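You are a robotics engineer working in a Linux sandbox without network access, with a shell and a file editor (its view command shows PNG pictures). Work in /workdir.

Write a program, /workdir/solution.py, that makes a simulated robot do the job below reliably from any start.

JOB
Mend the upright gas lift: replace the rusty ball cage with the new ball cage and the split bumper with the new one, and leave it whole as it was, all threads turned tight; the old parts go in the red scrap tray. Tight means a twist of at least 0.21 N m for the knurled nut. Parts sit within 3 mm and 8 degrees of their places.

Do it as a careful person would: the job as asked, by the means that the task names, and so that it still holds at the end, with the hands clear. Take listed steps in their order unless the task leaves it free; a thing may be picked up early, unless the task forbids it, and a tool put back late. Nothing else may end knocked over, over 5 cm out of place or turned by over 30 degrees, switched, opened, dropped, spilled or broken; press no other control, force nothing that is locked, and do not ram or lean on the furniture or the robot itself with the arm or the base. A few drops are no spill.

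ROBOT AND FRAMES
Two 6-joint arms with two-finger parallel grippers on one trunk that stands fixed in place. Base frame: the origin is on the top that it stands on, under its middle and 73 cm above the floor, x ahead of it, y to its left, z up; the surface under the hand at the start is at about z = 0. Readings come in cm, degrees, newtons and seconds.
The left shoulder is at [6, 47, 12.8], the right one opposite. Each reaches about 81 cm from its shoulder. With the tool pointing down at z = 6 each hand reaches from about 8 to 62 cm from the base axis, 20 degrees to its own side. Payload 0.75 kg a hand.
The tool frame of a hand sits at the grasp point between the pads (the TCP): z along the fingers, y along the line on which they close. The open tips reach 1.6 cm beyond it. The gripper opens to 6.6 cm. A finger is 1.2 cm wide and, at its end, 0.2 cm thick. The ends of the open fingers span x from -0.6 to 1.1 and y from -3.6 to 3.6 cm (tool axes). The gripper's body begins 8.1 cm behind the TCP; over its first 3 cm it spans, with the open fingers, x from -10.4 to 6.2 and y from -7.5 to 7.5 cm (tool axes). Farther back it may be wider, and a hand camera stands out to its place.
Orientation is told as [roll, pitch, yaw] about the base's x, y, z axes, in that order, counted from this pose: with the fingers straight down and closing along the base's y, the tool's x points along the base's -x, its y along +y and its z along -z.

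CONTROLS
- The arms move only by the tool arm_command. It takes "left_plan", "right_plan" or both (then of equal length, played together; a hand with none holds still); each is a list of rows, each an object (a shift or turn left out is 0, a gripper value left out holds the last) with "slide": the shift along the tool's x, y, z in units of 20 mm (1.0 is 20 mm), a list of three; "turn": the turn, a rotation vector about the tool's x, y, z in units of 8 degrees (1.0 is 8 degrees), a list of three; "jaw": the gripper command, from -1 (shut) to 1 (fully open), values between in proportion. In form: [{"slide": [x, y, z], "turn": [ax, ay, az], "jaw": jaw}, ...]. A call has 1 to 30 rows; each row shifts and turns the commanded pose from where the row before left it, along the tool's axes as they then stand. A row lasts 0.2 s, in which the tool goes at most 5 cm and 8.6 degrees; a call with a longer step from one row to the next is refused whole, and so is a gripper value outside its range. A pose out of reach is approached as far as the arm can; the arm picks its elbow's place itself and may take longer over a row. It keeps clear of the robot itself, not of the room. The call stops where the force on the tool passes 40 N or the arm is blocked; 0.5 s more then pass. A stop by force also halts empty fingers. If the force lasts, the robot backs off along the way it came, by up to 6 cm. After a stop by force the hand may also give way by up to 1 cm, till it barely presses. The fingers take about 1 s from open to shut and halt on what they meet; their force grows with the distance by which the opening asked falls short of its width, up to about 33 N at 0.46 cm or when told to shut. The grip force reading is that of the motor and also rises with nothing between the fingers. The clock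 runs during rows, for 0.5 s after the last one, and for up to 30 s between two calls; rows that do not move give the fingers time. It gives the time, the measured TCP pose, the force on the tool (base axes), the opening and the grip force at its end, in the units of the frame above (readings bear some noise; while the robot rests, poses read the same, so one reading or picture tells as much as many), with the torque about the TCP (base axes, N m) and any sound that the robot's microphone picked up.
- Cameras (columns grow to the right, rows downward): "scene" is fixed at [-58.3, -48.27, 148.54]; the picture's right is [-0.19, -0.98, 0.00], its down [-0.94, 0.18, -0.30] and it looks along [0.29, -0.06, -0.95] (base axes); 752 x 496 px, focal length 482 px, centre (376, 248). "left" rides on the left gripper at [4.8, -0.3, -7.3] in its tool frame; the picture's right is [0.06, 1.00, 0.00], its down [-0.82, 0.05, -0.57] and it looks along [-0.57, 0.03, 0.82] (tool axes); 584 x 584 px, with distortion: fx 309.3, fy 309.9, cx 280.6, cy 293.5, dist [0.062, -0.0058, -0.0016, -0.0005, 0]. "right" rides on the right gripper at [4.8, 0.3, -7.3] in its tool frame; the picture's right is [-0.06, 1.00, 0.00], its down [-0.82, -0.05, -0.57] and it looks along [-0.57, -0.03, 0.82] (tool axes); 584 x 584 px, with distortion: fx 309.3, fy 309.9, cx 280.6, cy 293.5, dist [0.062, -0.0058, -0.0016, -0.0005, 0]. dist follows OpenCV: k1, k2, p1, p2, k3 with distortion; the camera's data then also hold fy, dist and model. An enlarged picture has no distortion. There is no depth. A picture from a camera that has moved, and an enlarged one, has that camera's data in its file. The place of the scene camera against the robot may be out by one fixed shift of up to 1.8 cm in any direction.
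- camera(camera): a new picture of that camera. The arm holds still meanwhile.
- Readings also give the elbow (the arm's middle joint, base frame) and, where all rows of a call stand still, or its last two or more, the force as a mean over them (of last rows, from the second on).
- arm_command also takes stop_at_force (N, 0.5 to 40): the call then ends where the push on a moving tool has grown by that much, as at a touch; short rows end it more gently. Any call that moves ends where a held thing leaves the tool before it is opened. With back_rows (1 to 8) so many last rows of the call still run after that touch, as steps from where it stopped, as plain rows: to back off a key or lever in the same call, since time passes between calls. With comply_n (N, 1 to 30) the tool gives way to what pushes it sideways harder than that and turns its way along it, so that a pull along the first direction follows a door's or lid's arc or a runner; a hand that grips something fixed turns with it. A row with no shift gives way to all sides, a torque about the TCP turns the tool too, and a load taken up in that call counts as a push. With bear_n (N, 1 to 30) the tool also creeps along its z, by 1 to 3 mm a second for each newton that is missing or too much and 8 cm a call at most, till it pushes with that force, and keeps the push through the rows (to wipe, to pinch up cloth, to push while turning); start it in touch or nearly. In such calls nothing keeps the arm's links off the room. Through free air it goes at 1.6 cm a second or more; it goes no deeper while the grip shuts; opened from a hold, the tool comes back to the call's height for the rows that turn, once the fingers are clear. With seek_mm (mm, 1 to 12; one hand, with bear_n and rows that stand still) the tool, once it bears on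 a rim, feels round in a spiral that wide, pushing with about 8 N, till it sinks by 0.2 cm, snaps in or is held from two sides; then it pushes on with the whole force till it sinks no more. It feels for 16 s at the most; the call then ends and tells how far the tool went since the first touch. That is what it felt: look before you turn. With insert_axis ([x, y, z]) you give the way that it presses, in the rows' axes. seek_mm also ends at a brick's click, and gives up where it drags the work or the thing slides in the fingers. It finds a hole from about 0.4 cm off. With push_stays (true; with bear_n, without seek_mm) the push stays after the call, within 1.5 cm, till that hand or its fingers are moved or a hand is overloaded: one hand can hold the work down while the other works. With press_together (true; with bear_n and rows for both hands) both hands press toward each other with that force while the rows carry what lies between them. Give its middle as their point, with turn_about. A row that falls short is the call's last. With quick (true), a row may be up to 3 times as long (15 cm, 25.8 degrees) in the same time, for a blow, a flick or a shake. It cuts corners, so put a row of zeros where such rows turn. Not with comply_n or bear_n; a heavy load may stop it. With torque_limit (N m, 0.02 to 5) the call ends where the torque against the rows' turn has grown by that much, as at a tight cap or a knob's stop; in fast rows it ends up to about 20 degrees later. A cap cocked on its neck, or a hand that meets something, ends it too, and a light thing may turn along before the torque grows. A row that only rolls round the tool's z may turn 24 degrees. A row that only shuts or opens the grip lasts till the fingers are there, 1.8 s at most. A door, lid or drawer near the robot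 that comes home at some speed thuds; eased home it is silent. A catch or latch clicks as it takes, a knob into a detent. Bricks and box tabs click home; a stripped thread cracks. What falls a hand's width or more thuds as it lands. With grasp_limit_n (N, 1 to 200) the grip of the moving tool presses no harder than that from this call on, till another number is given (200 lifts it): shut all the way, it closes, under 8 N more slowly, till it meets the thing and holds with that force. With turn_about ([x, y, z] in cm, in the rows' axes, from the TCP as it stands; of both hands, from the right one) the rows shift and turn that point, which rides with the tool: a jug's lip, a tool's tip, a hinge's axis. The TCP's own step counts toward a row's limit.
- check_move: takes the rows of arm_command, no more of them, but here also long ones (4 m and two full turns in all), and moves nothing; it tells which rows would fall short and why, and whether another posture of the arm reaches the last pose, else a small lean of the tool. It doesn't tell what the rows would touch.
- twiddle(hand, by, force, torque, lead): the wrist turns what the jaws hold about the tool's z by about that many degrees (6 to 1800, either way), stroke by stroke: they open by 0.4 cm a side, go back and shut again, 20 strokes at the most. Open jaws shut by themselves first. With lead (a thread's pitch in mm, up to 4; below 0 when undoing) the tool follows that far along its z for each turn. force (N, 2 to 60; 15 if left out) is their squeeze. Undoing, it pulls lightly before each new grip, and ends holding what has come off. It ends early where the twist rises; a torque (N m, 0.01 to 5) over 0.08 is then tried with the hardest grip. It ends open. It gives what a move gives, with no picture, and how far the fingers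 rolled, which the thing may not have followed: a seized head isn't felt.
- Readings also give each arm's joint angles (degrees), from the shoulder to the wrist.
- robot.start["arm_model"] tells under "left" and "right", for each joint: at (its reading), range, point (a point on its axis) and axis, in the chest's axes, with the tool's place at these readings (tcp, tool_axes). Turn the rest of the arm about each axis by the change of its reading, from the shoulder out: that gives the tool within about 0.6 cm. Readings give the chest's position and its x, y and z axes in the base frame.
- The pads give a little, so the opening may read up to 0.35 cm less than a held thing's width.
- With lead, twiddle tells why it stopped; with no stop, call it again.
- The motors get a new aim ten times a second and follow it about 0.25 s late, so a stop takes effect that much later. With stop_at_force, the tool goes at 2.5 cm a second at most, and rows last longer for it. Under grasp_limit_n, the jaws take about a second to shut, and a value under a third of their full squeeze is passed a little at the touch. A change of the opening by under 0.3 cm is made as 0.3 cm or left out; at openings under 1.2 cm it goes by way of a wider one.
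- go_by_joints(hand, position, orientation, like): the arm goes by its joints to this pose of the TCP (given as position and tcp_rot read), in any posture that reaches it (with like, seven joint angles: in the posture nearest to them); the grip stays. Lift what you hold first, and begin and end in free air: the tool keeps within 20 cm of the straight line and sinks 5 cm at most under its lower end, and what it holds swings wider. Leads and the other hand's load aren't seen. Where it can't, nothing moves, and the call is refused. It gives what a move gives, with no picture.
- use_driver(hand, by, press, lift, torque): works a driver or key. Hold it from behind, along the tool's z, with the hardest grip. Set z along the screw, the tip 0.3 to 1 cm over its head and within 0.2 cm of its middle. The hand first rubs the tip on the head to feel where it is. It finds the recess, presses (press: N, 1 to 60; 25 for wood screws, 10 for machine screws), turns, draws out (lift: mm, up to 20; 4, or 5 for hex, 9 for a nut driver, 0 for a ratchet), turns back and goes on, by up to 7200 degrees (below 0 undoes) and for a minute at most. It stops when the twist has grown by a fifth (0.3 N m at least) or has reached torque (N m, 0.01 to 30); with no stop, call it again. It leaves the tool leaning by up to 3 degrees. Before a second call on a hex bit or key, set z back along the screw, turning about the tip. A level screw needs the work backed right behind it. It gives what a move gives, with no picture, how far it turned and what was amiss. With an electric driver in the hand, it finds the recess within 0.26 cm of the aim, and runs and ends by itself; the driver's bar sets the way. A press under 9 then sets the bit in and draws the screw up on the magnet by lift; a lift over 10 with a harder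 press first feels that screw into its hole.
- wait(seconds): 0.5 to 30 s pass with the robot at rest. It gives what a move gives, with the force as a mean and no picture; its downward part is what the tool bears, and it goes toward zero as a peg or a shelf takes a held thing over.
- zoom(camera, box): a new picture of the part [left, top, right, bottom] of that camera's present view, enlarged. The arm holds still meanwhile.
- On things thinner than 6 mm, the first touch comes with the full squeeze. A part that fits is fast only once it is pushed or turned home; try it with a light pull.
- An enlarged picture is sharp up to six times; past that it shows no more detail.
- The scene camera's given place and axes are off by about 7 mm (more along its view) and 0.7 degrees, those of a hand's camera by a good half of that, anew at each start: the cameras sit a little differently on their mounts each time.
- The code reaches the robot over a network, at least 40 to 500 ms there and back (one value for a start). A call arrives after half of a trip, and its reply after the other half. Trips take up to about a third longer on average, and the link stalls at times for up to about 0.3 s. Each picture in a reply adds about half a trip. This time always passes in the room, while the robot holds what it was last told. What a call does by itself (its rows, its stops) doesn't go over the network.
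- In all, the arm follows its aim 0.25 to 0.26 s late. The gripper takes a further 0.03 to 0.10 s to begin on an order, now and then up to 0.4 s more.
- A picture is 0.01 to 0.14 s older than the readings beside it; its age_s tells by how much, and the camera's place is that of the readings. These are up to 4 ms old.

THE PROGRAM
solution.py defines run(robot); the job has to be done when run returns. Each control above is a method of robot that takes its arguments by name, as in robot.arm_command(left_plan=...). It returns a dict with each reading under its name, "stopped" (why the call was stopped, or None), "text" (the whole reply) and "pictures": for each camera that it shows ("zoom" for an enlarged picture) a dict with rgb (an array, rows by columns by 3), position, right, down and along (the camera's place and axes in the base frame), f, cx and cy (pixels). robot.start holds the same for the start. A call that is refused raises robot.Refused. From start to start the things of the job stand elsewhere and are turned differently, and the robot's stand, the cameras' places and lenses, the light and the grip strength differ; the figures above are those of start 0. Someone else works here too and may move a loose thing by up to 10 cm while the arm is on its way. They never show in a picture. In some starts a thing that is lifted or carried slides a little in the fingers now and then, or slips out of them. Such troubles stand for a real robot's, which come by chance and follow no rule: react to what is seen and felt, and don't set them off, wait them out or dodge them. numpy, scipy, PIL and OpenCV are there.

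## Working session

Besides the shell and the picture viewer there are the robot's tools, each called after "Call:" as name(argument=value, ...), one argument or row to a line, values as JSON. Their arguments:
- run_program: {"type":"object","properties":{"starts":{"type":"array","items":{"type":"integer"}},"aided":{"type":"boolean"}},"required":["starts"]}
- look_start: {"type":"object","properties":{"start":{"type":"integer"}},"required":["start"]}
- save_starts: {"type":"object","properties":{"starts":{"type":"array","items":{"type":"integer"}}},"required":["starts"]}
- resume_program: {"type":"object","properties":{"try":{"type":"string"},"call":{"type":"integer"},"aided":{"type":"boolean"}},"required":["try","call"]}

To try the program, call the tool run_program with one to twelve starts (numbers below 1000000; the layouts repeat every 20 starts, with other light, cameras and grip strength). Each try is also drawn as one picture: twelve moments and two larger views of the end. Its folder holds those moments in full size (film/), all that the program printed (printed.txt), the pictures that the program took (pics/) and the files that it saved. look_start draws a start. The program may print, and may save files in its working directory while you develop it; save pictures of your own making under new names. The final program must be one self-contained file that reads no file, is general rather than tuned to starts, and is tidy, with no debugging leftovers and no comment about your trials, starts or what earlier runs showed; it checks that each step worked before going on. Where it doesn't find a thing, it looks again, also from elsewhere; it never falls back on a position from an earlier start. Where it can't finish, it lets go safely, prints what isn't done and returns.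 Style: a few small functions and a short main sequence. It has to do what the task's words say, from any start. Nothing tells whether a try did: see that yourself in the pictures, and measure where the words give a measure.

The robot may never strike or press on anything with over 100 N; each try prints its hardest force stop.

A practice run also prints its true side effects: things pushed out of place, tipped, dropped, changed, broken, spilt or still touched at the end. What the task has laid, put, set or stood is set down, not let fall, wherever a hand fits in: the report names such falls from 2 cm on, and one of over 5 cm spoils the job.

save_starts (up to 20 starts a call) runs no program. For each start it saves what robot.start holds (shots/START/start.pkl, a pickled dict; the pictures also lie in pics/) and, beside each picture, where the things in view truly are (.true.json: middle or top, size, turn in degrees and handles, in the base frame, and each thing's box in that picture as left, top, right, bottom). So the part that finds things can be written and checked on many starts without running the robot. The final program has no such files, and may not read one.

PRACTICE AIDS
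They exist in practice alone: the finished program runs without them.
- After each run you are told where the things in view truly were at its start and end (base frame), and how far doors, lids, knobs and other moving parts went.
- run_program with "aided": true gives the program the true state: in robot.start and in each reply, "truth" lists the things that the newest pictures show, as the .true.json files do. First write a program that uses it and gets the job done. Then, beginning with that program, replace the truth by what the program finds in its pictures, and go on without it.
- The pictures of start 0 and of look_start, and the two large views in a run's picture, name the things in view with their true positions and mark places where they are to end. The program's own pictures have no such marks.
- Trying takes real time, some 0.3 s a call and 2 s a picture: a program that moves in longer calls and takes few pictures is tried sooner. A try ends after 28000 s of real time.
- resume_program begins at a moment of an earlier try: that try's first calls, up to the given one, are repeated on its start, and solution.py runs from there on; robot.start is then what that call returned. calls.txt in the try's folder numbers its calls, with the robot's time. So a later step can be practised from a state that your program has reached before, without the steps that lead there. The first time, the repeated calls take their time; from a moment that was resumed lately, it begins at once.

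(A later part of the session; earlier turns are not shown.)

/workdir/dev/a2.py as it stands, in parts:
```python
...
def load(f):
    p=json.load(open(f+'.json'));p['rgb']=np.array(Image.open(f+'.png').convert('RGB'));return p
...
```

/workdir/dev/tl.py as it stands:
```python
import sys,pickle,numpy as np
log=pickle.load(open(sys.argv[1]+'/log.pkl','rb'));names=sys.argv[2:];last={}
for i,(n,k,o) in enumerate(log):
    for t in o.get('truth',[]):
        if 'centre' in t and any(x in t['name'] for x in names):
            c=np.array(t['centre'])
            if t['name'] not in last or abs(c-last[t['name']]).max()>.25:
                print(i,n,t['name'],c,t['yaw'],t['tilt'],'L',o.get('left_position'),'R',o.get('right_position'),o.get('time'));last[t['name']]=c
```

```bash
cd /workdir && sed -n '/STEP take_off the knurled/,$p' runs/029_start206/out.txt | head -110 | cut -c1-150
```

```text
STEP take_off the knurled nut
   stand [30.7 14.15 1.11] 0.78
   stand [30.78 14.1 1.1 ] 0.65
grip nut, rise -0.20 firm 1 #40 t59 l [30.97 13.78 19.6 ] [ 0.1 0.2 -54.3] gap 2.85 F [3.5, -4.5, 3.1] Mz 0.01
      truth [([30.5, 14.0, 18.6], -90.0, 0)] stand [([30.5, 14.0, 10.3], -90.0, 0)]
      nut in tool [0.46 0. 1.66] 0.83
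   turned 30 #42 t62 l [31.11 13.95 19.6 ] [ 0.2 0.3 -25.6] gap 2.85 F [-1.7, 4.5, 0.5] Mz -0.16
   stand [30.63 14.08 1.05] 0.52
   stand [30.64 14.08 1.17] 0.55
grip nut, rise -0.06 firm 0 #49 t70 l [30.53 14.28 19.81] [ 0.5 -0.2 139.4] gap 2.69 F [0.0, 0.5, -0.2] Mz 0.02
      truth [([30.5, 14.0, 18.6], -61.0, 0)] stand [([30.5, 14.0, 10.3], -90.0, 0)]
      nut in tool [ 0.2 -0. 1.86] 0.89
   turned 165 #51 t75 l [30.65 14.34 19.91] [ 0.5 -0.1 108.5] gap 2.69 F [3.2, -1.4, 5.5] Mz -0.14
      nut in tool [ 0.2 -0.01 1.86] 0.88
   stand [30.63 14.11 1.2 ] 0.62
grip nut, rise 0.02 firm 0 #57 t82 l [30.58 14.25 19.89] [ 0.3 -0.3 139.6] gap 2.85 F [0.2, 0.5, 0.1] Mz 0.04
      truth [([30.5, 14.0, 18.8], -94.0, 0)] stand [([30.5, 14.0, 10.3], -90.0, 0)]
      nut in tool [ 0.15 -0.01 1.83] 0.87
   turned 165 #59 t87 l [30.67 14.29 19.98] [ 0.4 -0.2 108.9] gap 2.85 F [1.7, 1.0, 2.6] Mz -0.12
      nut in tool [ 0.11 -0.01 1.86] 0.83
   stand [30.66 14.13 1.32] 0.63
grip nut, rise 0.02 firm 0 #69 t98 l [30.57 14.29 19.93] [ 0.2 -0.1 139.7] gap 2.89 F [0.6, -1.1, -0.4] Mz 0.01
      truth [([30.5, 14.0, 18.9], -125.0, 0)] stand [([30.5, 14.0, 10.3], -90.0, 0)]
      nut in tool [ 0.14 -0.01 1.81] 0.82
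   turned 165 #71 t103 l [30.65 14.32 20.04] [ 0.1 0. 108.8] gap 2.89 F [1.5, -1.7, 2.7] Mz -0.16
      nut in tool [ 0.13 -0.01 1.81] 0.90
   stand [30.64 14.14 1.37] 0.55
   stand [30.65 14.14 1.38] 0.55
grip nut, rise 0.10 firm 0 #78 t112 l [30.56 14.32 20.15] [ -0. -0. 139.6] gap 2.69 F [2.6, -4.0, 2.2] Mz 0.02
      truth [([30.5, 14.0, 19.0], -154.0, 0)] stand [([30.5, 14.0, 10.3], -90.0, 0)]
      nut in tool [ 0.17 -0.01 1.92] 0.89
   turned 165 #80 t116 l [30.64 14.36 20.24] [ -0.1 0. 108.7] gap 2.69 F [-0.5, 0.4, 2.2] Mz -0.12
      nut in tool [ 0.17 -0.01 1.91] 0.91
   stand [30.64 14.11 1.48] 0.54
   stand [30.64 14.11 1.48] 0.54
grip nut, rise 0.10 firm 0 #90 t129 l [30.66 14.22 20.24] [ -0.5 0.1 139.5] gap 2.85 F [2.0, -3.4, 1.1] Mz -0.05
      truth [([30.5, 14.0, 19.1], 176.0, 0)] stand [([30.5, 14.0, 10.3], -90.0, 0)]
      nut in tool [ 0.01 -0.01 1.9 ] 0.86
   turned 165 #92 t133 l [30.72 14.14 20.32] [ -0.9 0.3 108.6] gap 2.77 F [1.1, -1.2, 0.3] Mz -0.13
      nut in tool [-0.12 0.02 1.86] 0.94
   stand [30.62 14.16 1.54] 0.53
   stand [30.62 14.16 1.54] 0.54
grip nut, rise 0.12 firm 0 #99 t142 l [30.52 14.35 20.42] [ -0.5 0.3 139.5] gap 2.89 F [-0.1, 0.9, -0.3] Mz -0.06
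      truth [([30.5, 14.0, 19.2], 139.0, 0)] stand [([30.5, 14.0, 10.3], -90.0, 0)]
      nut in tool [ 0.2 -0.01 1.94] 0.94
   turned 165 #101 t146 l [30.61 14.42 20.49] [ -0.6 0.1 108.7] gap 2.89 F [-0.8, 0.3, 0.9] Mz -0.15
      nut in tool [ 0.19 -0. 1.94] 0.95
   stand [30.65 14.18 1.65] 0.46
   stand [30.65 14.18 1.74] 0.47
grip nut, rise 0.26 firm 0 #108 t155 l [30.52 14.37 20.45] [ -0.6 0.3 139.5] gap 2.81 F [0.5, 1.1, 0.2] Mz -0.06
      truth [([30.5, 14.1, 19.3], 108.0, 0)] stand [([30.5, 14.1, 10.3], -90.0, 0)]
      nut in tool [ 0.17 -0.01 1.88] 0.91
   turned 165 #110 t160 l [30.61 14.3 20.55] [ -0.9 0.3 108.5] gap 2.69 F [1.4, 0.0, -0.3] Mz -0.13
      nut in tool [ 0.01 -0. 1.89] 0.90
   stand [30.64 14.17 1.51] 0.53
   stand [30.64 14.17 1.51] 0.53
grip nut, rise 0.42 firm 0 #116 t168 l [30.57 14.28 20.52] [ -1. 0.4 139.5] gap 2.85 F [3.7, -4.5, 2.1] Mz 0.15
      truth [([30.5, 14.0, 19.4], 85.0, 0)] stand [([30.5, 14.1, 10.3], -90.0, 0)]
      nut in tool [ 0.07 -0.01 1.88] 0.92
   turned 165 #118 t172 l [30.6 14.36 20.53] [ -0.7 0.3 108.6] gap 2.85 F [-1.0, 0.7, -0.3] Mz -0.11
      nut in tool [ 0.07 -0. 1.88] 0.95
   stand [30.62 14.16 1.51] 0.49
   stand [30.62 14.16 1.51] 0.49
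grip nut, rise 0.44 firm 0 #126 t182 l [30.62 14.24 20.59] [ -1.1 0.6 139.6] gap 2.89 F [0.3, -1.5, -0.2] Mz -0.02
      truth [([30.5, 14.0, 19.4], 55.0, 0)] stand [([30.5, 14.1, 10.3], -90.0, 0)]
      nut in tool [ 0.02 -0.01 1.97] 0.93
   turned 165 #128 t186 l [30.65 14.29 20.62] [ -0.9 0.3 108.7] gap 2.89 F [2.4, -1.1, 0.0] Mz -0.10
      nut in tool [0.02 0. 1.96] 0.94
   stand [30.61 14.13 1.63] 0.51
   stand [30.61 14.14 1.73] 0.53
grip nut, rise 0.08 firm 0 #135 t195 l [30.61 14.22 20.3 ] [ -0.8 0.5 139.5] gap 2.69 F [7.5, -8.3, 2.8] Mz -0.03
      truth [([30.4, 14.0, 19.4], 26.0, 0)] stand [([30.5, 14.1, 10.3], -90.0, 0)]
      nut in tool [ 0.02 -0.02 1.68] 0.92
   turned 165 #137 t200 l [30.61 14.32 20.46] [ -0.6 0.2 108.7] gap 2.69 F [-2.2, 4.1, 0.5] Mz -0.13
      nut in tool [ 0.02 -0.01 1.68] 0.93
   stand [30.6 14.17 1.67] 0.48
   stand [30.6 14.18 1.84] 0.51
grip nut, rise 0.26 firm 0 #144 t209 l [30.6 14.29 20.62] [ -1.1 0.6 139.4] gap 2.85 F [0.4, -1.3, 0.1] Mz 0.09
      truth [([30.5, 14.1, 19.4], -4.0, 0)] stand [([30.5, 14.1, 10.3], -90.0, 0)]
      nut in tool [ 0.06 -0.01 2.01] 0.93
   turned 165 #146 t213 l [30.58 14.33 20.66] [ -1.1 0.2 108.8] gap 2.85 F [0.3, 2.6, 0.2] Mz -0.16
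      nut in tool [0.06 0. 2.01] 0.94
   stand [30.61 14.18 1.71] 0.49
   stand [30.61 14.19 1.86] 0.54
grip nut, rise 0.06 firm 0 #152 t221 l [30.56 14.32 20.69] [ -1.1 0.6 139.7] gap 2.89 F [-1.8, 1.2, 0.5] Mz 0.15
      truth [([30.4, 14.1, 19.4], -34.0, 0)] stand [([30.5, 14.1, 10.3], -90.0, 0)]
      nut in tool [ 0.04 -0.01 2.06] 0.92
   turned 165 #154 t225 l [30.6 14.32 20.71] [ -1.1 0.4 108.6] gap 2.89 F [0.6, -0.7, 0.0] Mz -0.12
      nut in tool [0.04 0. 2.06] 0.94
   stand [30.54 14.28 1.79] 0.51
   stand [30.54 14.28 1.79] 0.51
grip nut, rise 0.18 firm 0 #161 t234 l [30.57 14.28 20.71] [ -1.2 0.6 139.6] gap 2.69 F [0.0, 1.0, 0.6] Mz 0.12
      truth [([30.4, 14.1, 19.4], -64.0, 0)] stand [([30.5, 14.1, 10.3], -90.0, 0)]
      nut in tool [-0. -0.01 2.1 ] 0.95
   turned 165 #163 t239 l [30.58 14.3 20.77] [ -1.1 0.4 108.5] gap 2.69 F [-2.6, 3.8, 0.0] Mz -0.11
      nut in tool [ 0.01 -0. 2.09] 0.94
   stand [30.6 14.15 1.94] 0.52
   stand [30.6 14.15 1.94] 0.52
grip nut, rise 0.02 firm 0 #170 t248 l [30.54 14.35 20.6 ] [ -1. 0.4 139.4] gap 2.85 F [2.3, -1.4, -1.0] Mz -0.13
      truth [([30.4, 14.1, 19.4], -95.0, 0)] stand [([30.5, 14.1, 10.3], -90.0, 0)]
      nut in tool [ 0.07 -0.01 1.97] 0.90
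   turned 165 #172 t252 l [30.56 14.34 20.65] [ -1.1 0.4 108.7] gap 2.85 F [2.3, -1.0, 0.9] Mz -0.09
      nut in tool [0.07 0. 1.96] 0.94
SETBACK #173 the nut does not come off
STEP take_off the knurled nut
   stand [30.66 14.24 1.78] 0.51
   stand [30.66 14.24 1.8 ] 0.51
SETBACK #180 the stand is not where it was
STEP take_off the knurled nut
   stand [30.65 14.24 1.79] 0.52
```

```bash
cd /workdir && grep -B22 -A6 "SETBACK #147" runs/029_start201/out.txt | cut -c1-150; echo; echo =====205; grep -B14 -A14 "SETBACK #492" runs/029_start205/out.txt | cut -c1-150; sed -n '/STEP screw_on/,$p' runs/029_start205/out.txt | head -50 | cut -c1-150
```

```text
      nut in tool [ 0.12 -0.01 1.95] 0.97
   turned 165 #108 t145 l [30.89 13.92 20.67] [ 0.3 0. 110. ] gap 2.70 F [1.0, -0.5, 1.7] Mz -0.10
      nut in tool [ 0.11 -0.01 1.93] 0.96
   held the knurled nut [ 0.11 -0.01 1.94] lean [-0.19 0.16] 0.90 1 0
FAULT draw_nut
SETBACK #120 the knurled nut has left the fingers
   stand [30.94 13.89 1.16] 0.63
   on top the knurled nut 0.10
STEP take_off the knurled nut
   stand [30.92 13.9 1.21] 0.91
   stand [31.01 13.88 1.17] 0.61
grip nut, rise 0.72 firm 1 #134 t176 l [31.14 13.66 20.42] [ 0.1 0.7 -53.2] gap 2.87 F [-1.9, 3.2, 0.6] Mz -0.01
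      truth [([30.5, 14.0, 19.4], 89.0, 0)] stand [([30.5, 14.0, 10.3], -90.0, 0)]
      nut in tool [0.32 0. 1.69] 0.91
   turned 30 #136 t179 l [31.33 13.72 20.41] [ 0.3 0.4 -24.5] gap 2.70 F [-0.2, 1.5, -0.3] Mz -0.13
   stand [30.93 13.81 1.14] 0.63
grip nut, rise 0.84 firm 0 #144 t187 l [30.86 13.97 20.7 ] [ 0.6 -0.2 140.5] gap 2.87 F [1.0, -0.6, 0.3] Mz 0.02
      truth [([30.5, 14.0, 19.4], 89.0, 0)] stand [([30.5, 14.0, 10.3], -90.0, 0)]
      nut in tool [ 0.14 -0. 1.99] 0.93
  #146 arm_command STOPPED stopped in row 8 (left hand): the held thing left the tool; the commanded pose is now the measured one
   turned 165 #146 t190 l [32.16 15.02 21.03] [ 1.1 -0.2 -77.7] gap 0.00 F [2.9, -3.8, 3.1] Mz -0.01
      nut in tool [-0.64 -1.74 2.12] 0.43
SETBACK #147 the fingers slid off the knurled nut
STEP take_off the knurled nut
   stand [30.67 13.9 1.25] 0.62
   stand [30.71 13.93 1.16] 0.66
grip nut, rise 0.58 firm 1 #160 t206 l [30.97 13.56 20.5 ] [ 0. 0.2 -53.3] gap 2.87 F [4.4, -5.3, 2.5] Mz -0.04
      truth [([30.2, 14.1, 19.4], 45.0, 0)] stand [([30.2, 14.1, 10.3], -84.0, 0)]
      nut in tool [ 0.52 -0. 1.79] 0.90

=====205
   stand [29.79 14.01 1.14] 0.92
lined up 1 #483 t633 l [30.02 13.97 21.39] [-0.4 0.6 0.1] gap 2.44 F [0.3, -0.6, -0.1] Mz -0.07
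      truth [([30.5, 14.0, 20.1], -147.0, 1)] stand [([30.5, 14.1, 10.3], -90.0, 0)]
     lower 18.04 [0. 0.] [-0.02 -0.13 0.1 ] [1.0, -0.7, 3.4]
     lower 17.50 [0. 0.] [-0.07 -0.09 0.3 ] [0.4, -4.4, 3.2]
   held the new ball cage [0.19 0.01 1.67] lean [0.55 0.13] 0.99 1 0
      truth [([30.4, 13.9, 19.3], -147.0, 1)] stand [([30.5, 14.1, 10.3], -90.0, 0)]
     lower 17.23 [0. 0.] [ 0.09 -0.05 0.17] [4.5, -4.3, 2.8]
     lower 16.67 [0. 0.] [0.04 0. 0.12] [3.5, -4.3, 2.4]
     lower 16.10 [0. 0.] [-0.01 0.06 -0.05] [3.4, -4.3, 2.2]
   held the new ball cage [0.19 0.01 1.67] lean [0.6 0.13] 0.86 1 0
      truth [([30.5, 14.1, 17.6], -147.0, 1)] stand [([30.5, 14.1, 10.3], -90.0, 0)]
     lower 15.50 [0. 0.] [ 0. 0.03 -0.13] [-2.3, 1.8, 1.7]
  #492 arm_command STOPPED stopped in row 2 (left hand): the force on the tool passed its limit at 40 N (the readings are from after the stop); the co
SETBACK #492 stopped in row 2 (left hand): the force on the tool passed its limit at 40 N (the readings are from after the stop); the commanded pose i
STEP put_on the new ball cage
   held the new ball cage [0.17 0.01 1.66] lean [2.89 0.14] 0.91 1 0
   stand [29.8 14.04 1.16] 0.81
   held the new ball cage [0.17 0.01 1.66] lean [3.09 0.14] 0.94 1 0
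   stand [29.78 14.02 1.17] 0.88
   held the new ball cage [0.17 0.01 1.66] lean [3.08 0.15] 0.97 1 0
   stand [29.79 14.06 1.15] 0.87
lined up 1 #501 t650 l [30.03 13.95 21.29] [-0.1 3.4 -0.2] gap 2.42 F [-1.2, 0.8, -1.1] Mz 0.06
      truth [([30.4, 14.0, 20.1], -148.0, 1)] stand [([30.5, 14.1, 10.3], -90.0, 0)]
     lower 18.00 [0. 0.] [-0.04 -0.09 -0.03] [6.1, -8.8, 2.9]
     lower 17.50 [0. 0.] [ 0.05 -0.03 -0.01] [2.9, -4.2, 1.7]
   held the new ball cage [0.17 0.01 1.66] lean [3.22 0.15] 0.92 1 0
      truth [([30.5, 14.0, 19.1], -148.0, 1)] stand [([30.5, 14.1, 10.3], -90.0, 0)]
     lower 16.79 [0. 0.] [ 0.06 -0.02 0.09] [2.9, -4.0, 3.0]
STEP screw_on the knurled nut
   spotted? the knurled nut [31.71 27.01 1.16] 0.95 tone [-1.18 -0.17 -0.78] dist 15
   spotted? the knurled nut [31.73 26.99 1.2 ] 0.94 tone [-1. -0.15 -0.76] dist 13
shut the knurled nut #626 t780 l [31.72 26.95 3.02] [ 0.3 0.6 -0.4] gap 2.86 F [-3.2, 2.5, -1.1] Mz 0.05
      truth [([32.3, 27.0, 1.9], -53.0, 0)] stand [([30.5, 14.1, 10.3], -90.0, 0)]
      off [-0.01 -0.04 0.11]
   held the knurled nut [-0.04 0.01 1.78] lean [0.84 0.31] 0.89 1 0
  #629 arm_command STOPPED stopped in row 5 (left hand): the held thing left the tool; the commanded pose is now the measured one
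  #629 arm_command {'heard': 'thud'}
SETBACK #629 stopped in row 5 (left hand): the held thing left the tool; the commanded pose is now the measured one
   stand [29.78 14.02 1.19] 0.79
   on top the knurled nut 0.00
STEP screw_on the knurled nut
   stand [29.78 14.03 1.2 ] 0.61
   stand [29.81 14.01 1.23] 0.81
grip nut, rise 0.40 firm 0 #644 t802 l [29.78 14.1 20.31] [ 0.5 -0.7 110.2] gap 0.72 F [1.9, -1.9, -0.2] Mz -0.07
      truth [([35.2, 30.0, 1.9], -21.0, 180)] stand [([30.5, 14.1, 10.3], -90.0, 0)]
      nut in tool [0.35 0.05 2.01] 0.21
SETBACK #645 the fingers missed the knurled nut
STEP screw_on the knurled nut
   stand [29.81 14.02 1.2 ] 0.61
   stand [29.81 14.02 1.19] 0.77
grip nut, rise 0.38 firm 0 #657 t816 l [29.76 14.16 20.15] [ 0.5 -0.5 109.5] gap 0.72 F [-0.1, 0.5, 0.3] Mz 0.00
      truth [([35.2, 30.0, 1.9], -21.0, 180)] stand [([30.5, 14.1, 10.3], -90.0, 0)]
      nut in tool [0.53 0.03 1.7 ] 0.24
SETBACK #658 the fingers missed the knurled nut
STEP screw_on the knurled nut
   stand [29.8 14.02 1.19] 0.64
   stand [29.81 14. 1.21] 0.78
grip nut, rise 0.36 firm 0 #670 t829 l [29.77 14.15 20.31] [ 0.4 -0.5 109.7] gap 0.72 F [-1.5, 1.3, -0.7] Mz 0.05
      truth [([35.2, 30.0, 1.9], -21.0, 180)] stand [([30.5, 14.1, 10.3], -90.0, 0)]
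      nut in tool [0.4 0.07 2. ] 0.21
SETBACK #671 the fingers missed the knurled nut
STEP screw_on the knurled nut
   stand [29.78 14.02 1.22] 0.63
   stand [29.84 14.01 1.2 ] 0.79
grip nut, rise 0.36 firm 0 #684 t844 l [29.73 14.18 20.32] [ -0.5 -0.4 110.2] gap 0.72 F [1.6, -2.9, 0.7] Mz 0.00
      truth [([35.2, 30.0, 1.9], -21.0, 180)] stand [([30.5, 14.1, 10.3], -90.0, 0)]
      nut in tool [0.28 0.17 2.16] 0.14
SETBACK #685 the fingers missed the knurled nut
STEP screw_on the knurled nut
   stand [29.79 14.03 1.22] 0.63
   stand [29.83 14.01 1.22] 0.80
grip nut, rise 0.38 firm 0 #697 t859 l [29.79 14.11 20.24] [ 0.1 -0.3 109.9] gap 0.72 F [0.8, -0.1, 0.2] Mz -0.08
      truth [([35.2, 30.0, 1.9], -21.0, 180)] stand [([30.5, 14.1, 10.3], -90.0, 0)]
      nut in tool [ 0.53 -0.01 1.69] 0.19
SETBACK #698 the fingers missed the knurled nut
GAVE UP Traceback (most recent call last):
  File "solution.py", line 1208, in run
    persist(bench, *steps[0])
```

```bash
cd /workdir && echo =====209; grep -A16 "FAULT" runs/029_start209/out.txt | cut -c1-150;  sed -n '/STEP screw_on/,$p' runs/029_start209/out.txt | head -40 | cut -c1-150; grep -B12 "SETBACK #668" runs/029_start209/out.txt | cut -c1-150; python3 dev/tl.py runs/029_start209 nut | tail -20; echo ====211; python3 dev/tl.py runs/029_start211 tube
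```

```text
=====209
FAULT set_down
  #117 arm_command {'heard': 'thud'}
SETBACK #124 the knurled nut has left the fingers
   stand [31.56 14.24 1.12] 0.87
   on top the knurled nut -0.30
STEP take_off the knurled nut
   spotted? the knurled nut [36.94 19.78 0.69] 0.71 tone [-1.26 -0.17 -0.76] dist 32
   spotted? the knurled nut [40.01 33.87 -2.85] 0.73 tone [-0.51 -0.08 -0.07] dist 35
SETBACK #164 the knurled nut cannot be found
STEP take_off the knurled nut
   spotted? the knurled nut [36.99 19.79 0.7 ] 0.75 tone [-1.23 -0.2 -0.77] dist 32
STEP take_off the outer tube
   stand [31.54 14.22 1.09] 0.90
   on top the outer tube 0.05
shut the outer tube #198 t329 l [31.81 14.19 16.16] [ 0.5 -0. -0.2] gap 4.97 F [-0.6, 1.7, -0.2] Mz -0.07
      truth [([30.5, 13.9, 12.6], -90.0, 0)] stand [([30.5, 14.0, 10.3], -90.0, 0)]
      off [-0.03 -0.03 0.07]
STEP screw_on the knurled nut
   spotted? the knurled nut [36.92 19.92 0.71] 0.69 tone [-1.38 -0.2 -0.75] dist 15
   spotted? the knurled nut [36.9 19.95 0.77] 0.74 tone [-1.42 -0.21 -0.71] dist 12
   unsettled [-0.1 0.15 -0.36]
shut the knurled nut #623 t921 l [37.39 19.97 2.9 ] [-5. 12.3 40.3] gap 2.76 F [0.1, -1.2, 25.2] Mz -0.06
      truth [([36.1, 19.4, 1.9], 10.0, 180)] stand [([30.5, 14.0, 10.3], -90.0, 0)]
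      off [ 0.23 -0.2 0.37]
   unsettled [-0.13 -0.07 -0.35]
shut the knurled nut #639 t940 l [37.33 20. 2.9 ] [-4.7 11.6 40. ] gap 2.71 F [0.5, 3.7, 20.6] Mz 0.05
      truth [([36.1, 19.4, 1.9], 13.0, 180)] stand [([30.5, 13.9, 10.3], -90.0, 0)]
      off [ 0.18 -0.17 0.38]
   held the knurled nut [-0.2 -0.01 1.99] lean [16.81 -0.44] 0.46 1 0
   held the knurled nut [-0.02 -0.01 1.48] lean [12.65 -0.44] 0.65 10 0
   held the knurled nut [-0.21 -0.01 1.6 ] lean [17.28 -0.44] 0.65 1 0
   held the knurled nut [-0.2 -0.01 1.59] lean [17.07 -0.43] 0.65 13 0
down the knurled nut #648 t956 l [33.82 26.89 2.91] [-0.7 17.2 0.1] gap 2.69 F [2.6, -0.5, 7.1] Mz 0.06
      truth [([32.6, 26.5, 1.9], -26.0, 177)] stand [([30.5, 13.9, 10.3], -90.0, 0)]
   spotted? the knurled nut [33.49 26.88 0.74] 0.73 tone [-1.26 -0.19 -0.79] dist 15
   spotted? the knurled nut [33.53 26.86 0.76] 0.76 tone [-1.13 -0.18 -0.77] dist 12
  #668 arm_command STOPPED stopped in row 2 (left hand): the force on the tool passed its limit at 40 N (the readings are from after the stop); the co
SETBACK #668 stopped in row 2 (left hand): the force on the tool passed its limit at 40 N (the readings are from after the stop); the commanded pose i
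   stand [31.64 14.19 1.04] 0.79
   on top the knurled nut 0.00
STEP screw_on the knurled nut
   stand [31.63 14.15 1.09] 0.65
   stand [31.65 14.05 1.18] 0.72
grip nut, rise 0.16 firm 0 #688 t1009 l [31.63 14.15 19.93] [ 0.1 -0.7 111.7] gap 0.71 F [3.5, -3.8, 1.5] Mz -0.06
      truth [([32.6, 26.5, 1.9], -26.0, 180)] stand [([30.5, 13.9, 10.3], -90.0, 0)]
      nut in tool [-0.03 -0. 2.14] 0.38
SETBACK #689 the fingers missed the knurled nut
STEP screw_on the knurled nut
   stand [31.63 14.15 1.11] 0.64
   stand [31.66 14.02 1.12] 0.62
grip nut, rise 0.26 firm 0 #702 t1026 l [31.6 14.21 20. ] [ 0.5 -0.6 111.7] gap 0.71 F [1.2, -1.4, -0.5] Mz -0.07
      truth [([32.6, 26.5, 1.9], -26.0, 180)] stand [([30.5, 13.9, 10.3], -90.0, 0)]
      nut in tool [ 0.06 -0.02 2.16] 0.35
SETBACK #703 the fingers missed the knurled nut
STEP screw_on the knurled nut
   stand [31.65 14.17 1.11] 0.66
   stand [31.72 13.97 1.22] 0.68
shut the knurled nut #639 t940 l [37.33 20. 2.9 ] [-4.7 11.6 40. ] gap 2.71 F [0.5, 3.7, 20.6] Mz 0.05
      truth [([36.1, 19.4, 1.9], 13.0, 180)] stand [([30.5, 13.9, 10.3], -90.0, 0)]
      off [ 0.18 -0.17 0.38]
   held the knurled nut [-0.2 -0.01 1.99] lean [16.81 -0.44] 0.46 1 0
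   held the knurled nut [-0.02 -0.01 1.48] lean [12.65 -0.44] 0.65 10 0
   held the knurled nut [-0.21 -0.01 1.6 ] lean [17.28 -0.44] 0.65 1 0
   held the knurled nut [-0.2 -0.01 1.59] lean [17.07 -0.43] 0.65 13 0
down the knurled nut #648 t956 l [33.82 26.89 2.91] [-0.7 17.2 0.1] gap 2.69 F [2.6, -0.5, 7.1] Mz 0.06
      truth [([32.6, 26.5, 1.9], -26.0, 177)] stand [([30.5, 13.9, 10.3], -90.0, 0)]
   spotted? the knurled nut [33.49 26.88 0.74] 0.73 tone [-1.26 -0.19 -0.79] dist 15
   spotted? the knurled nut [33.53 26.86 0.76] 0.76 tone [-1.13 -0.18 -0.77] dist 12
  #668 arm_command STOPPED stopped in row 2 (left hand): the force on the tool passed its limit at 40 N (the readings are from after the stop); the co
SETBACK #668 stopped in row 2 (left hand): the force on the tool passed its limit at 40 N (the readings are from after the stop); the commanded pose i
0 start knurled nut [30.5 14.  18.6] -90.0 0 L [27.63, 22.32, 31.4] R [27.68, -7.69, 26.72] 0.0
59 arm_command knurled nut [30.5 14.  18.9] -124.0 0 L [30.62, 14.69, 20.12] R [21.86, -34.51, 27.11] 90.6
89 arm_command knurled nut [30.5 14.  19.2] 145.0 0 L [30.67, 14.58, 20.51] R [21.86, -34.51, 27.11] 135.5
113 arm_command knurled nut [30.4 14.1 20.7] 86.0 0 L [30.57, 14.67, 22.14] R [21.86, -34.51, 27.11] 173.7
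116 arm_command knurled nut [31.9 22.9 20.9] 86.0 0 L [31.85, 23.34, 22.29] R [21.86, -34.51, 27.11] 177.7
117 arm_command knurled nut [35.8 19.6  1.9] 6.0 180 L [31.85, 23.34, 22.29] R [21.86, -34.51, 27.11] 179.7
623 arm_command knurled nut [36.1 19.4  1.9] 10.0 180 L [36.49, 19.92, 3.04] R [21.9, -34.72, 26.4] 921.0
640 arm_command knurled nut [36.  19.6  6.3] 13.0 179 L [36.3, 20.07, 7.48] R [21.9, -34.72, 26.39] 941.8
642 arm_command knurled nut [35.9 19.8 20.9] 13.0 179 L [36.23, 20.27, 21.99] R [21.9, -34.72, 26.39] 944.8
643 arm_command knurled nut [32.6 26.7 21.3] -27.0 180 L [32.9, 26.99, 22.48] R [21.9, -34.72, 26.39] 947.6
644 arm_command knurled nut [32.8 26.5  6.1] -27.0 179 L [33.06, 26.79, 7.32] R [21.9, -34.72, 26.39] 950.3
646 arm_command knurled nut [32.6 26.6  2.5] -27.0 175 L [32.96, 26.79, 3.73] R [21.9, -34.72, 26.39] 952.7
647 arm_command knurled nut [32.6 26.5  1.9] -26.0 177 L [32.95, 26.78, 3.18] R [21.9, -34.72, 26.39] 954.6
====211
0 start outer tube [30.5  9.  12.6] -90.0 0 L [32.03, 14.95, 26.79] R [33.56, -10.54, 26.79] 0.0
132 arm_command outer tube [30.6  9.  25.9] -92.0 0 L [31.41, 9.43, 29.39] R [21.62, -33.9, 27.11] 190.8
134 arm_command outer tube [30.7 14.6 26. ] -92.0 0 L [31.51, 15.07, 29.5] R [21.62, -33.9, 27.11] 192.8
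136 arm_command outer tube [23.2 38.  26.3] -91.0 1 L [23.88, 38.5, 29.75] R [21.62, -33.9, 27.11] 196.3
137 arm_command outer tube [23.5 37.6 10.9] -91.0 1 L [24.07, 38.19, 14.41] R [21.62, -33.9, 27.11] 198.9
139 arm_command outer tube [23.3 37.5  7.4] -91.0 1 L [23.96, 38.09, 10.84] R [21.62, -33.9, 27.11] 200.9
140 arm_command outer tube [23.4 37.6  6.6] -91.0 0 L [23.95, 38.15, 10.1] R [21.62, -33.9, 27.11] 202.7
540 arm_command outer tube [13.7 35.5  4.5] 97.0 73 L [31.52, 9.47, 19.19] R [21.45, -33.85, 27.05] 702.9
541 arm_command outer tube [12.9 31.3  2.4] -81.0 90 L [31.52, 9.47, 19.19] R [21.45, -33.85, 27.05] 703.9
```

```bash
cd /workdir && python3 - <<'EOF'
import pickle
L=pickle.load(open('runs/029_start211/log.pkl','rb'))
for i in range(520,546):
    n,k,o=L[i]
    print(i,n,o.get('time'),o.get('left_position'),o.get('left_elbow'),o.get('heard'),[(t['centre'],t['tilt']) for t in o.get('truth',[]) if t['name']=='outer tube'])
print([t for t in L[0][2]['truth'] if 'board' in t['name']])
print(L[0][2]['arm_model']['left']['point'])
EOF
python3 dev/tl.py runs/029_start211 "new bumper" | head -12; sed -n '/SETBACK #147/,$p' runs/029_start201/out.txt | head -24 | cut -c1-150; ls runs/029_start211/film runs/029_start211/pics | head -20
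```

```text
520 arm_command 682.8 [31.46, 9.46, 19.21] [14.9, 33.71, 38.79] None [([23.3, 37.6, 6.6], 0)]
521 arm_command 683.8 [31.46, 9.47, 19.21] [14.9, 33.71, 38.79] None [([23.3, 37.6, 6.6], 0)]
522 arm_command 684.8 [31.47, 9.47, 19.21] [14.89, 33.6, 38.8] None [([23.3, 37.6, 6.6], 0)]
523 arm_command 685.8 [31.47, 9.47, 19.21] [14.91, 33.69, 38.8] None [([23.3, 37.6, 6.6], 0)]
524 arm_command 686.8 [31.47, 9.47, 19.21] [14.9, 33.6, 38.79] None [([23.3, 37.6, 6.6], 0)]
525 arm_command 687.8 [31.47, 9.47, 19.21] [14.9, 33.68, 38.8] None [([23.3, 37.6, 6.6], 0)]
526 arm_command 688.8 [31.47, 9.47, 19.21] [14.9, 33.68, 38.8] None [([23.3, 37.6, 6.6], 0)]
527 arm_command 689.8 [31.47, 9.47, 19.21] [14.9, 33.68, 38.8] None [([23.3, 37.6, 6.6], 0)]
528 arm_command 690.8 [31.48, 9.46, 19.21] [14.88, 33.59, 38.78] None [([23.3, 37.6, 6.6], 0)]
529 arm_command 691.8 [31.38, 9.5, 18.81] [14.7, 33.9, 39.1] None [([23.3, 37.6, 6.6], 0)]
530 arm_command 692.9 [31.39, 9.47, 18.84] [14.9, 33.59, 38.89] None [([23.3, 37.6, 6.6], 0)]
531 arm_command 693.9 [31.41, 9.45, 18.97] [14.9, 33.69, 38.92] None [([23.3, 37.6, 6.6], 0)]
532 arm_command 694.9 [31.42, 9.45, 18.97] [14.9, 33.69, 38.92] None [([23.4, 37.6, 6.6], 0)]
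533 arm_command 695.9 [31.42, 9.44, 18.98] [14.9, 33.69, 38.92] None [([23.4, 37.6, 6.6], 0)]
534 arm_command 696.9 [31.46, 9.45, 19.07] [14.9, 33.69, 38.92] None [([23.4, 37.6, 6.6], 0)]
535 arm_command 697.9 [31.46, 9.45, 19.07] [14.9, 33.69, 38.92] None [([23.4, 37.6, 6.6], 0)]
536 arm_command 698.9 [31.48, 9.46, 19.18] [14.92, 33.59, 38.8] None [([23.4, 37.6, 6.6], 0)]
537 arm_command 699.9 [31.49, 9.47, 19.19] [14.89, 33.69, 38.89] None [([23.4, 37.6, 6.6], 0)]
538 arm_command 700.9 [31.49, 9.47, 19.19] [14.89, 33.69, 38.89] None [([23.4, 37.6, 6.6], 0)]
539 arm_command 701.9 [31.49, 9.47, 19.19] [14.89, 33.69, 38.89] None [([23.4, 37.6, 6.6], 0)]
540 arm_command 702.9 [31.52, 9.47, 19.19] [14.89, 33.69, 38.89] None [([13.7, 35.5, 4.5], 73)]
541 arm_command 703.9 [31.52, 9.47, 19.19] [14.9, 33.7, 38.82] None [([12.9, 31.3, 2.4], 90)]
542 arm_command 704.9 [31.52, 9.46, 19.13] [15.0, 33.71, 38.8] None [([12.9, 31.3, 2.4], 90)]
543 arm_command 705.8 [31.53, 9.46, 19.09] [15.0, 33.6, 38.79] None [([12.9, 31.3, 2.4], 90)]
544 arm_command 706.9 [31.53, 9.46, 19.09] [15.01, 33.67, 38.79] None [([12.9, 31.3, 2.4], 90)]
545 arm_command 707.8 [31.44, 9.49, 18.81] [14.78, 33.91, 39.02] None [([12.9, 31.3, 2.4], 90)]
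[{'name': 'repair kit board', 'centre': [33.5, 9.0, 1.4], 'size': [66.0, 30.0, 2.7], 'yaw': -90.0, 'tilt': 0, 'foot_top_z': [0.0, 2.7]}]
[[6.0, 47.0, -4.8], [6.0, 47.0, 0.0], [6.0, 47.0, 0.0], [13.77, 37.44, 28.0], [26.13, 22.22, 31.97], [32.3, 14.61, 33.96], [32.15, 14.8, 23.49]]
0 start new bumper [ 26.5 -11.    2.9] -90.0 0 L [32.03, 14.95, 26.79] R [33.56, -10.54, 26.79] 0.0
304 arm_command new bumper [ 26.7 -11.1   7.3] -88.0 0 L [21.73, 34.97, 27.35] R [26.89, -11.23, 8.65] 442.9
306 arm_command new bumper [22.3 -6.9  7.4] -68.0 1 L [21.73, 34.97, 27.35] R [22.5, -7.05, 8.69] 445.1
307 arm_command new bumper [22.1 -6.9  6.5] -68.0 0 L [21.73, 34.97, 27.35] R [22.31, -6.99, 7.81] 446.1
309 arm_command new bumper [22.3 -6.9  2.8] -68.0 1 L [21.73, 34.97, 27.35] R [22.56, -6.99, 4.13] 448.0
310 arm_command new bumper [22.4 -6.9  2.1] -68.0 0 L [21.73, 34.97, 27.35] R [22.59, -7.03, 3.43] 449.8
316 arm_command new bumper [21.5  0.8  2.1] -17.0 0 L [23.34, -6.26, 8.4] R [21.46, -33.84, 27.07] 466.9
331 arm_command new bumper [21.4  1.   6.3] 4.0 1 L [22.33, 1.42, 7.48] R [21.46, -33.84, 27.07] 487.9
333 arm_command new bumper [21.5  1.1 21.8] 3.0 0 L [22.42, 1.47, 23.03] R [21.46, -33.84, 27.07] 490.6
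334 arm_command new bumper [30.6 13.6 21.8] 24.0 0 L [31.41, 14.05, 23.01] R [21.46, -33.84, 27.07] 493.3
336 arm_command new bumper [30.3  9.1 21.1] 24.0 0 L [31.03, 9.57, 22.29] R [21.46, -33.84, 27.07] 495.6
338 arm_command new bumper [30.5  9.  20.5] 23.0 0 L [31.28, 9.49, 21.73] R [21.46, -33.84, 27.07] 496.8
SETBACK #147 the fingers slid off the knurled nut
STEP take_off the knurled nut
   stand [30.67 13.9 1.25] 0.62
   stand [30.71 13.93 1.16] 0.66
grip nut, rise 0.58 firm 1 #160 t206 l [30.97 13.56 20.5 ] [ 0. 0.2 -53.3] gap 2.87 F [4.4, -5.3, 2.5] Mz -0.04
      truth [([30.2, 14.1, 19.4], 45.0, 0)] stand [([30.2, 14.1, 10.3], -84.0, 0)]
      nut in tool [ 0.52 -0. 1.79] 0.90
   turned 30 #162 t208 l [31.11 13.74 20.49] [ 0.2 0.2 -24.9] gap 2.87 F [3.1, -2.6, 3.5] Mz -0.15
   stand [30.68 13.82 1.2 ] 0.67
grip nut, rise 0.84 firm 0 #170 t217 l [30.66 13.98 20.72] [ 0.3 -0.3 140.4] gap 2.67 F [1.0, -0.1, -0.1] Mz -0.08
      truth [([30.2, 14.1, 19.4], 73.0, 0)] stand [([30.2, 14.1, 10.3], -84.0, 0)]
      nut in tool [0.01 0. 2.02] 0.96
   turned 165 #172 t222 l [30.65 13.95 20.75] [ 0.3 -0.1 109.6] gap 2.67 F [-1.0, 1.6, 0.6] Mz -0.10
      nut in tool [ 0.01 -0. 2.02] 0.99
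   held the knurled nut [ 0.04 -0. 1.99] lean [-0.81 0.07] 0.92 1 0
   held the knurled nut [ 0.01 -0. 2.02] lean [-0.29 0.06] 0.94 1 0
down the knurled nut #183 t236 l [32.32 26.89 3.21] [-0.1 0. 0.1] gap 2.67 F [-2.3, 1.6, 3.6] Mz -0.06
      truth [([31.9, 27.0, 1.9], -67.0, 1)] stand [([30.2, 14.1, 10.3], -84.0, 0)]
STEP take_off the outer tube
   stand [30.66 13.93 1.18] 0.73
   on top the outer tube -0.10
shut the outer tube #199 t259 l [30.98 13.96 16.1 ] [ 0.5 0.4 -0.5] gap 4.93 F [0.3, 0.4, 0.2] Mz -0.10
      truth [([30.2, 14.1, 12.6], -86.0, 0)] stand [([30.2, 14.1, 10.3], -84.0, 0)]
      off [ 0.01 0.03 -0.07]
runs/029_start211/film:
00_0s.png
01_35s.png
02_85s.png
03_123s.png
04_177s.png
05_280s.png
06_385s.png
07_587s.png
08_686s.png
09_803s.png
10_996s.png
11_1148s.png

runs/029_start211/pics:
000_left.json
000_left.png
000_right.json
000_right.png
000_scene.json
```

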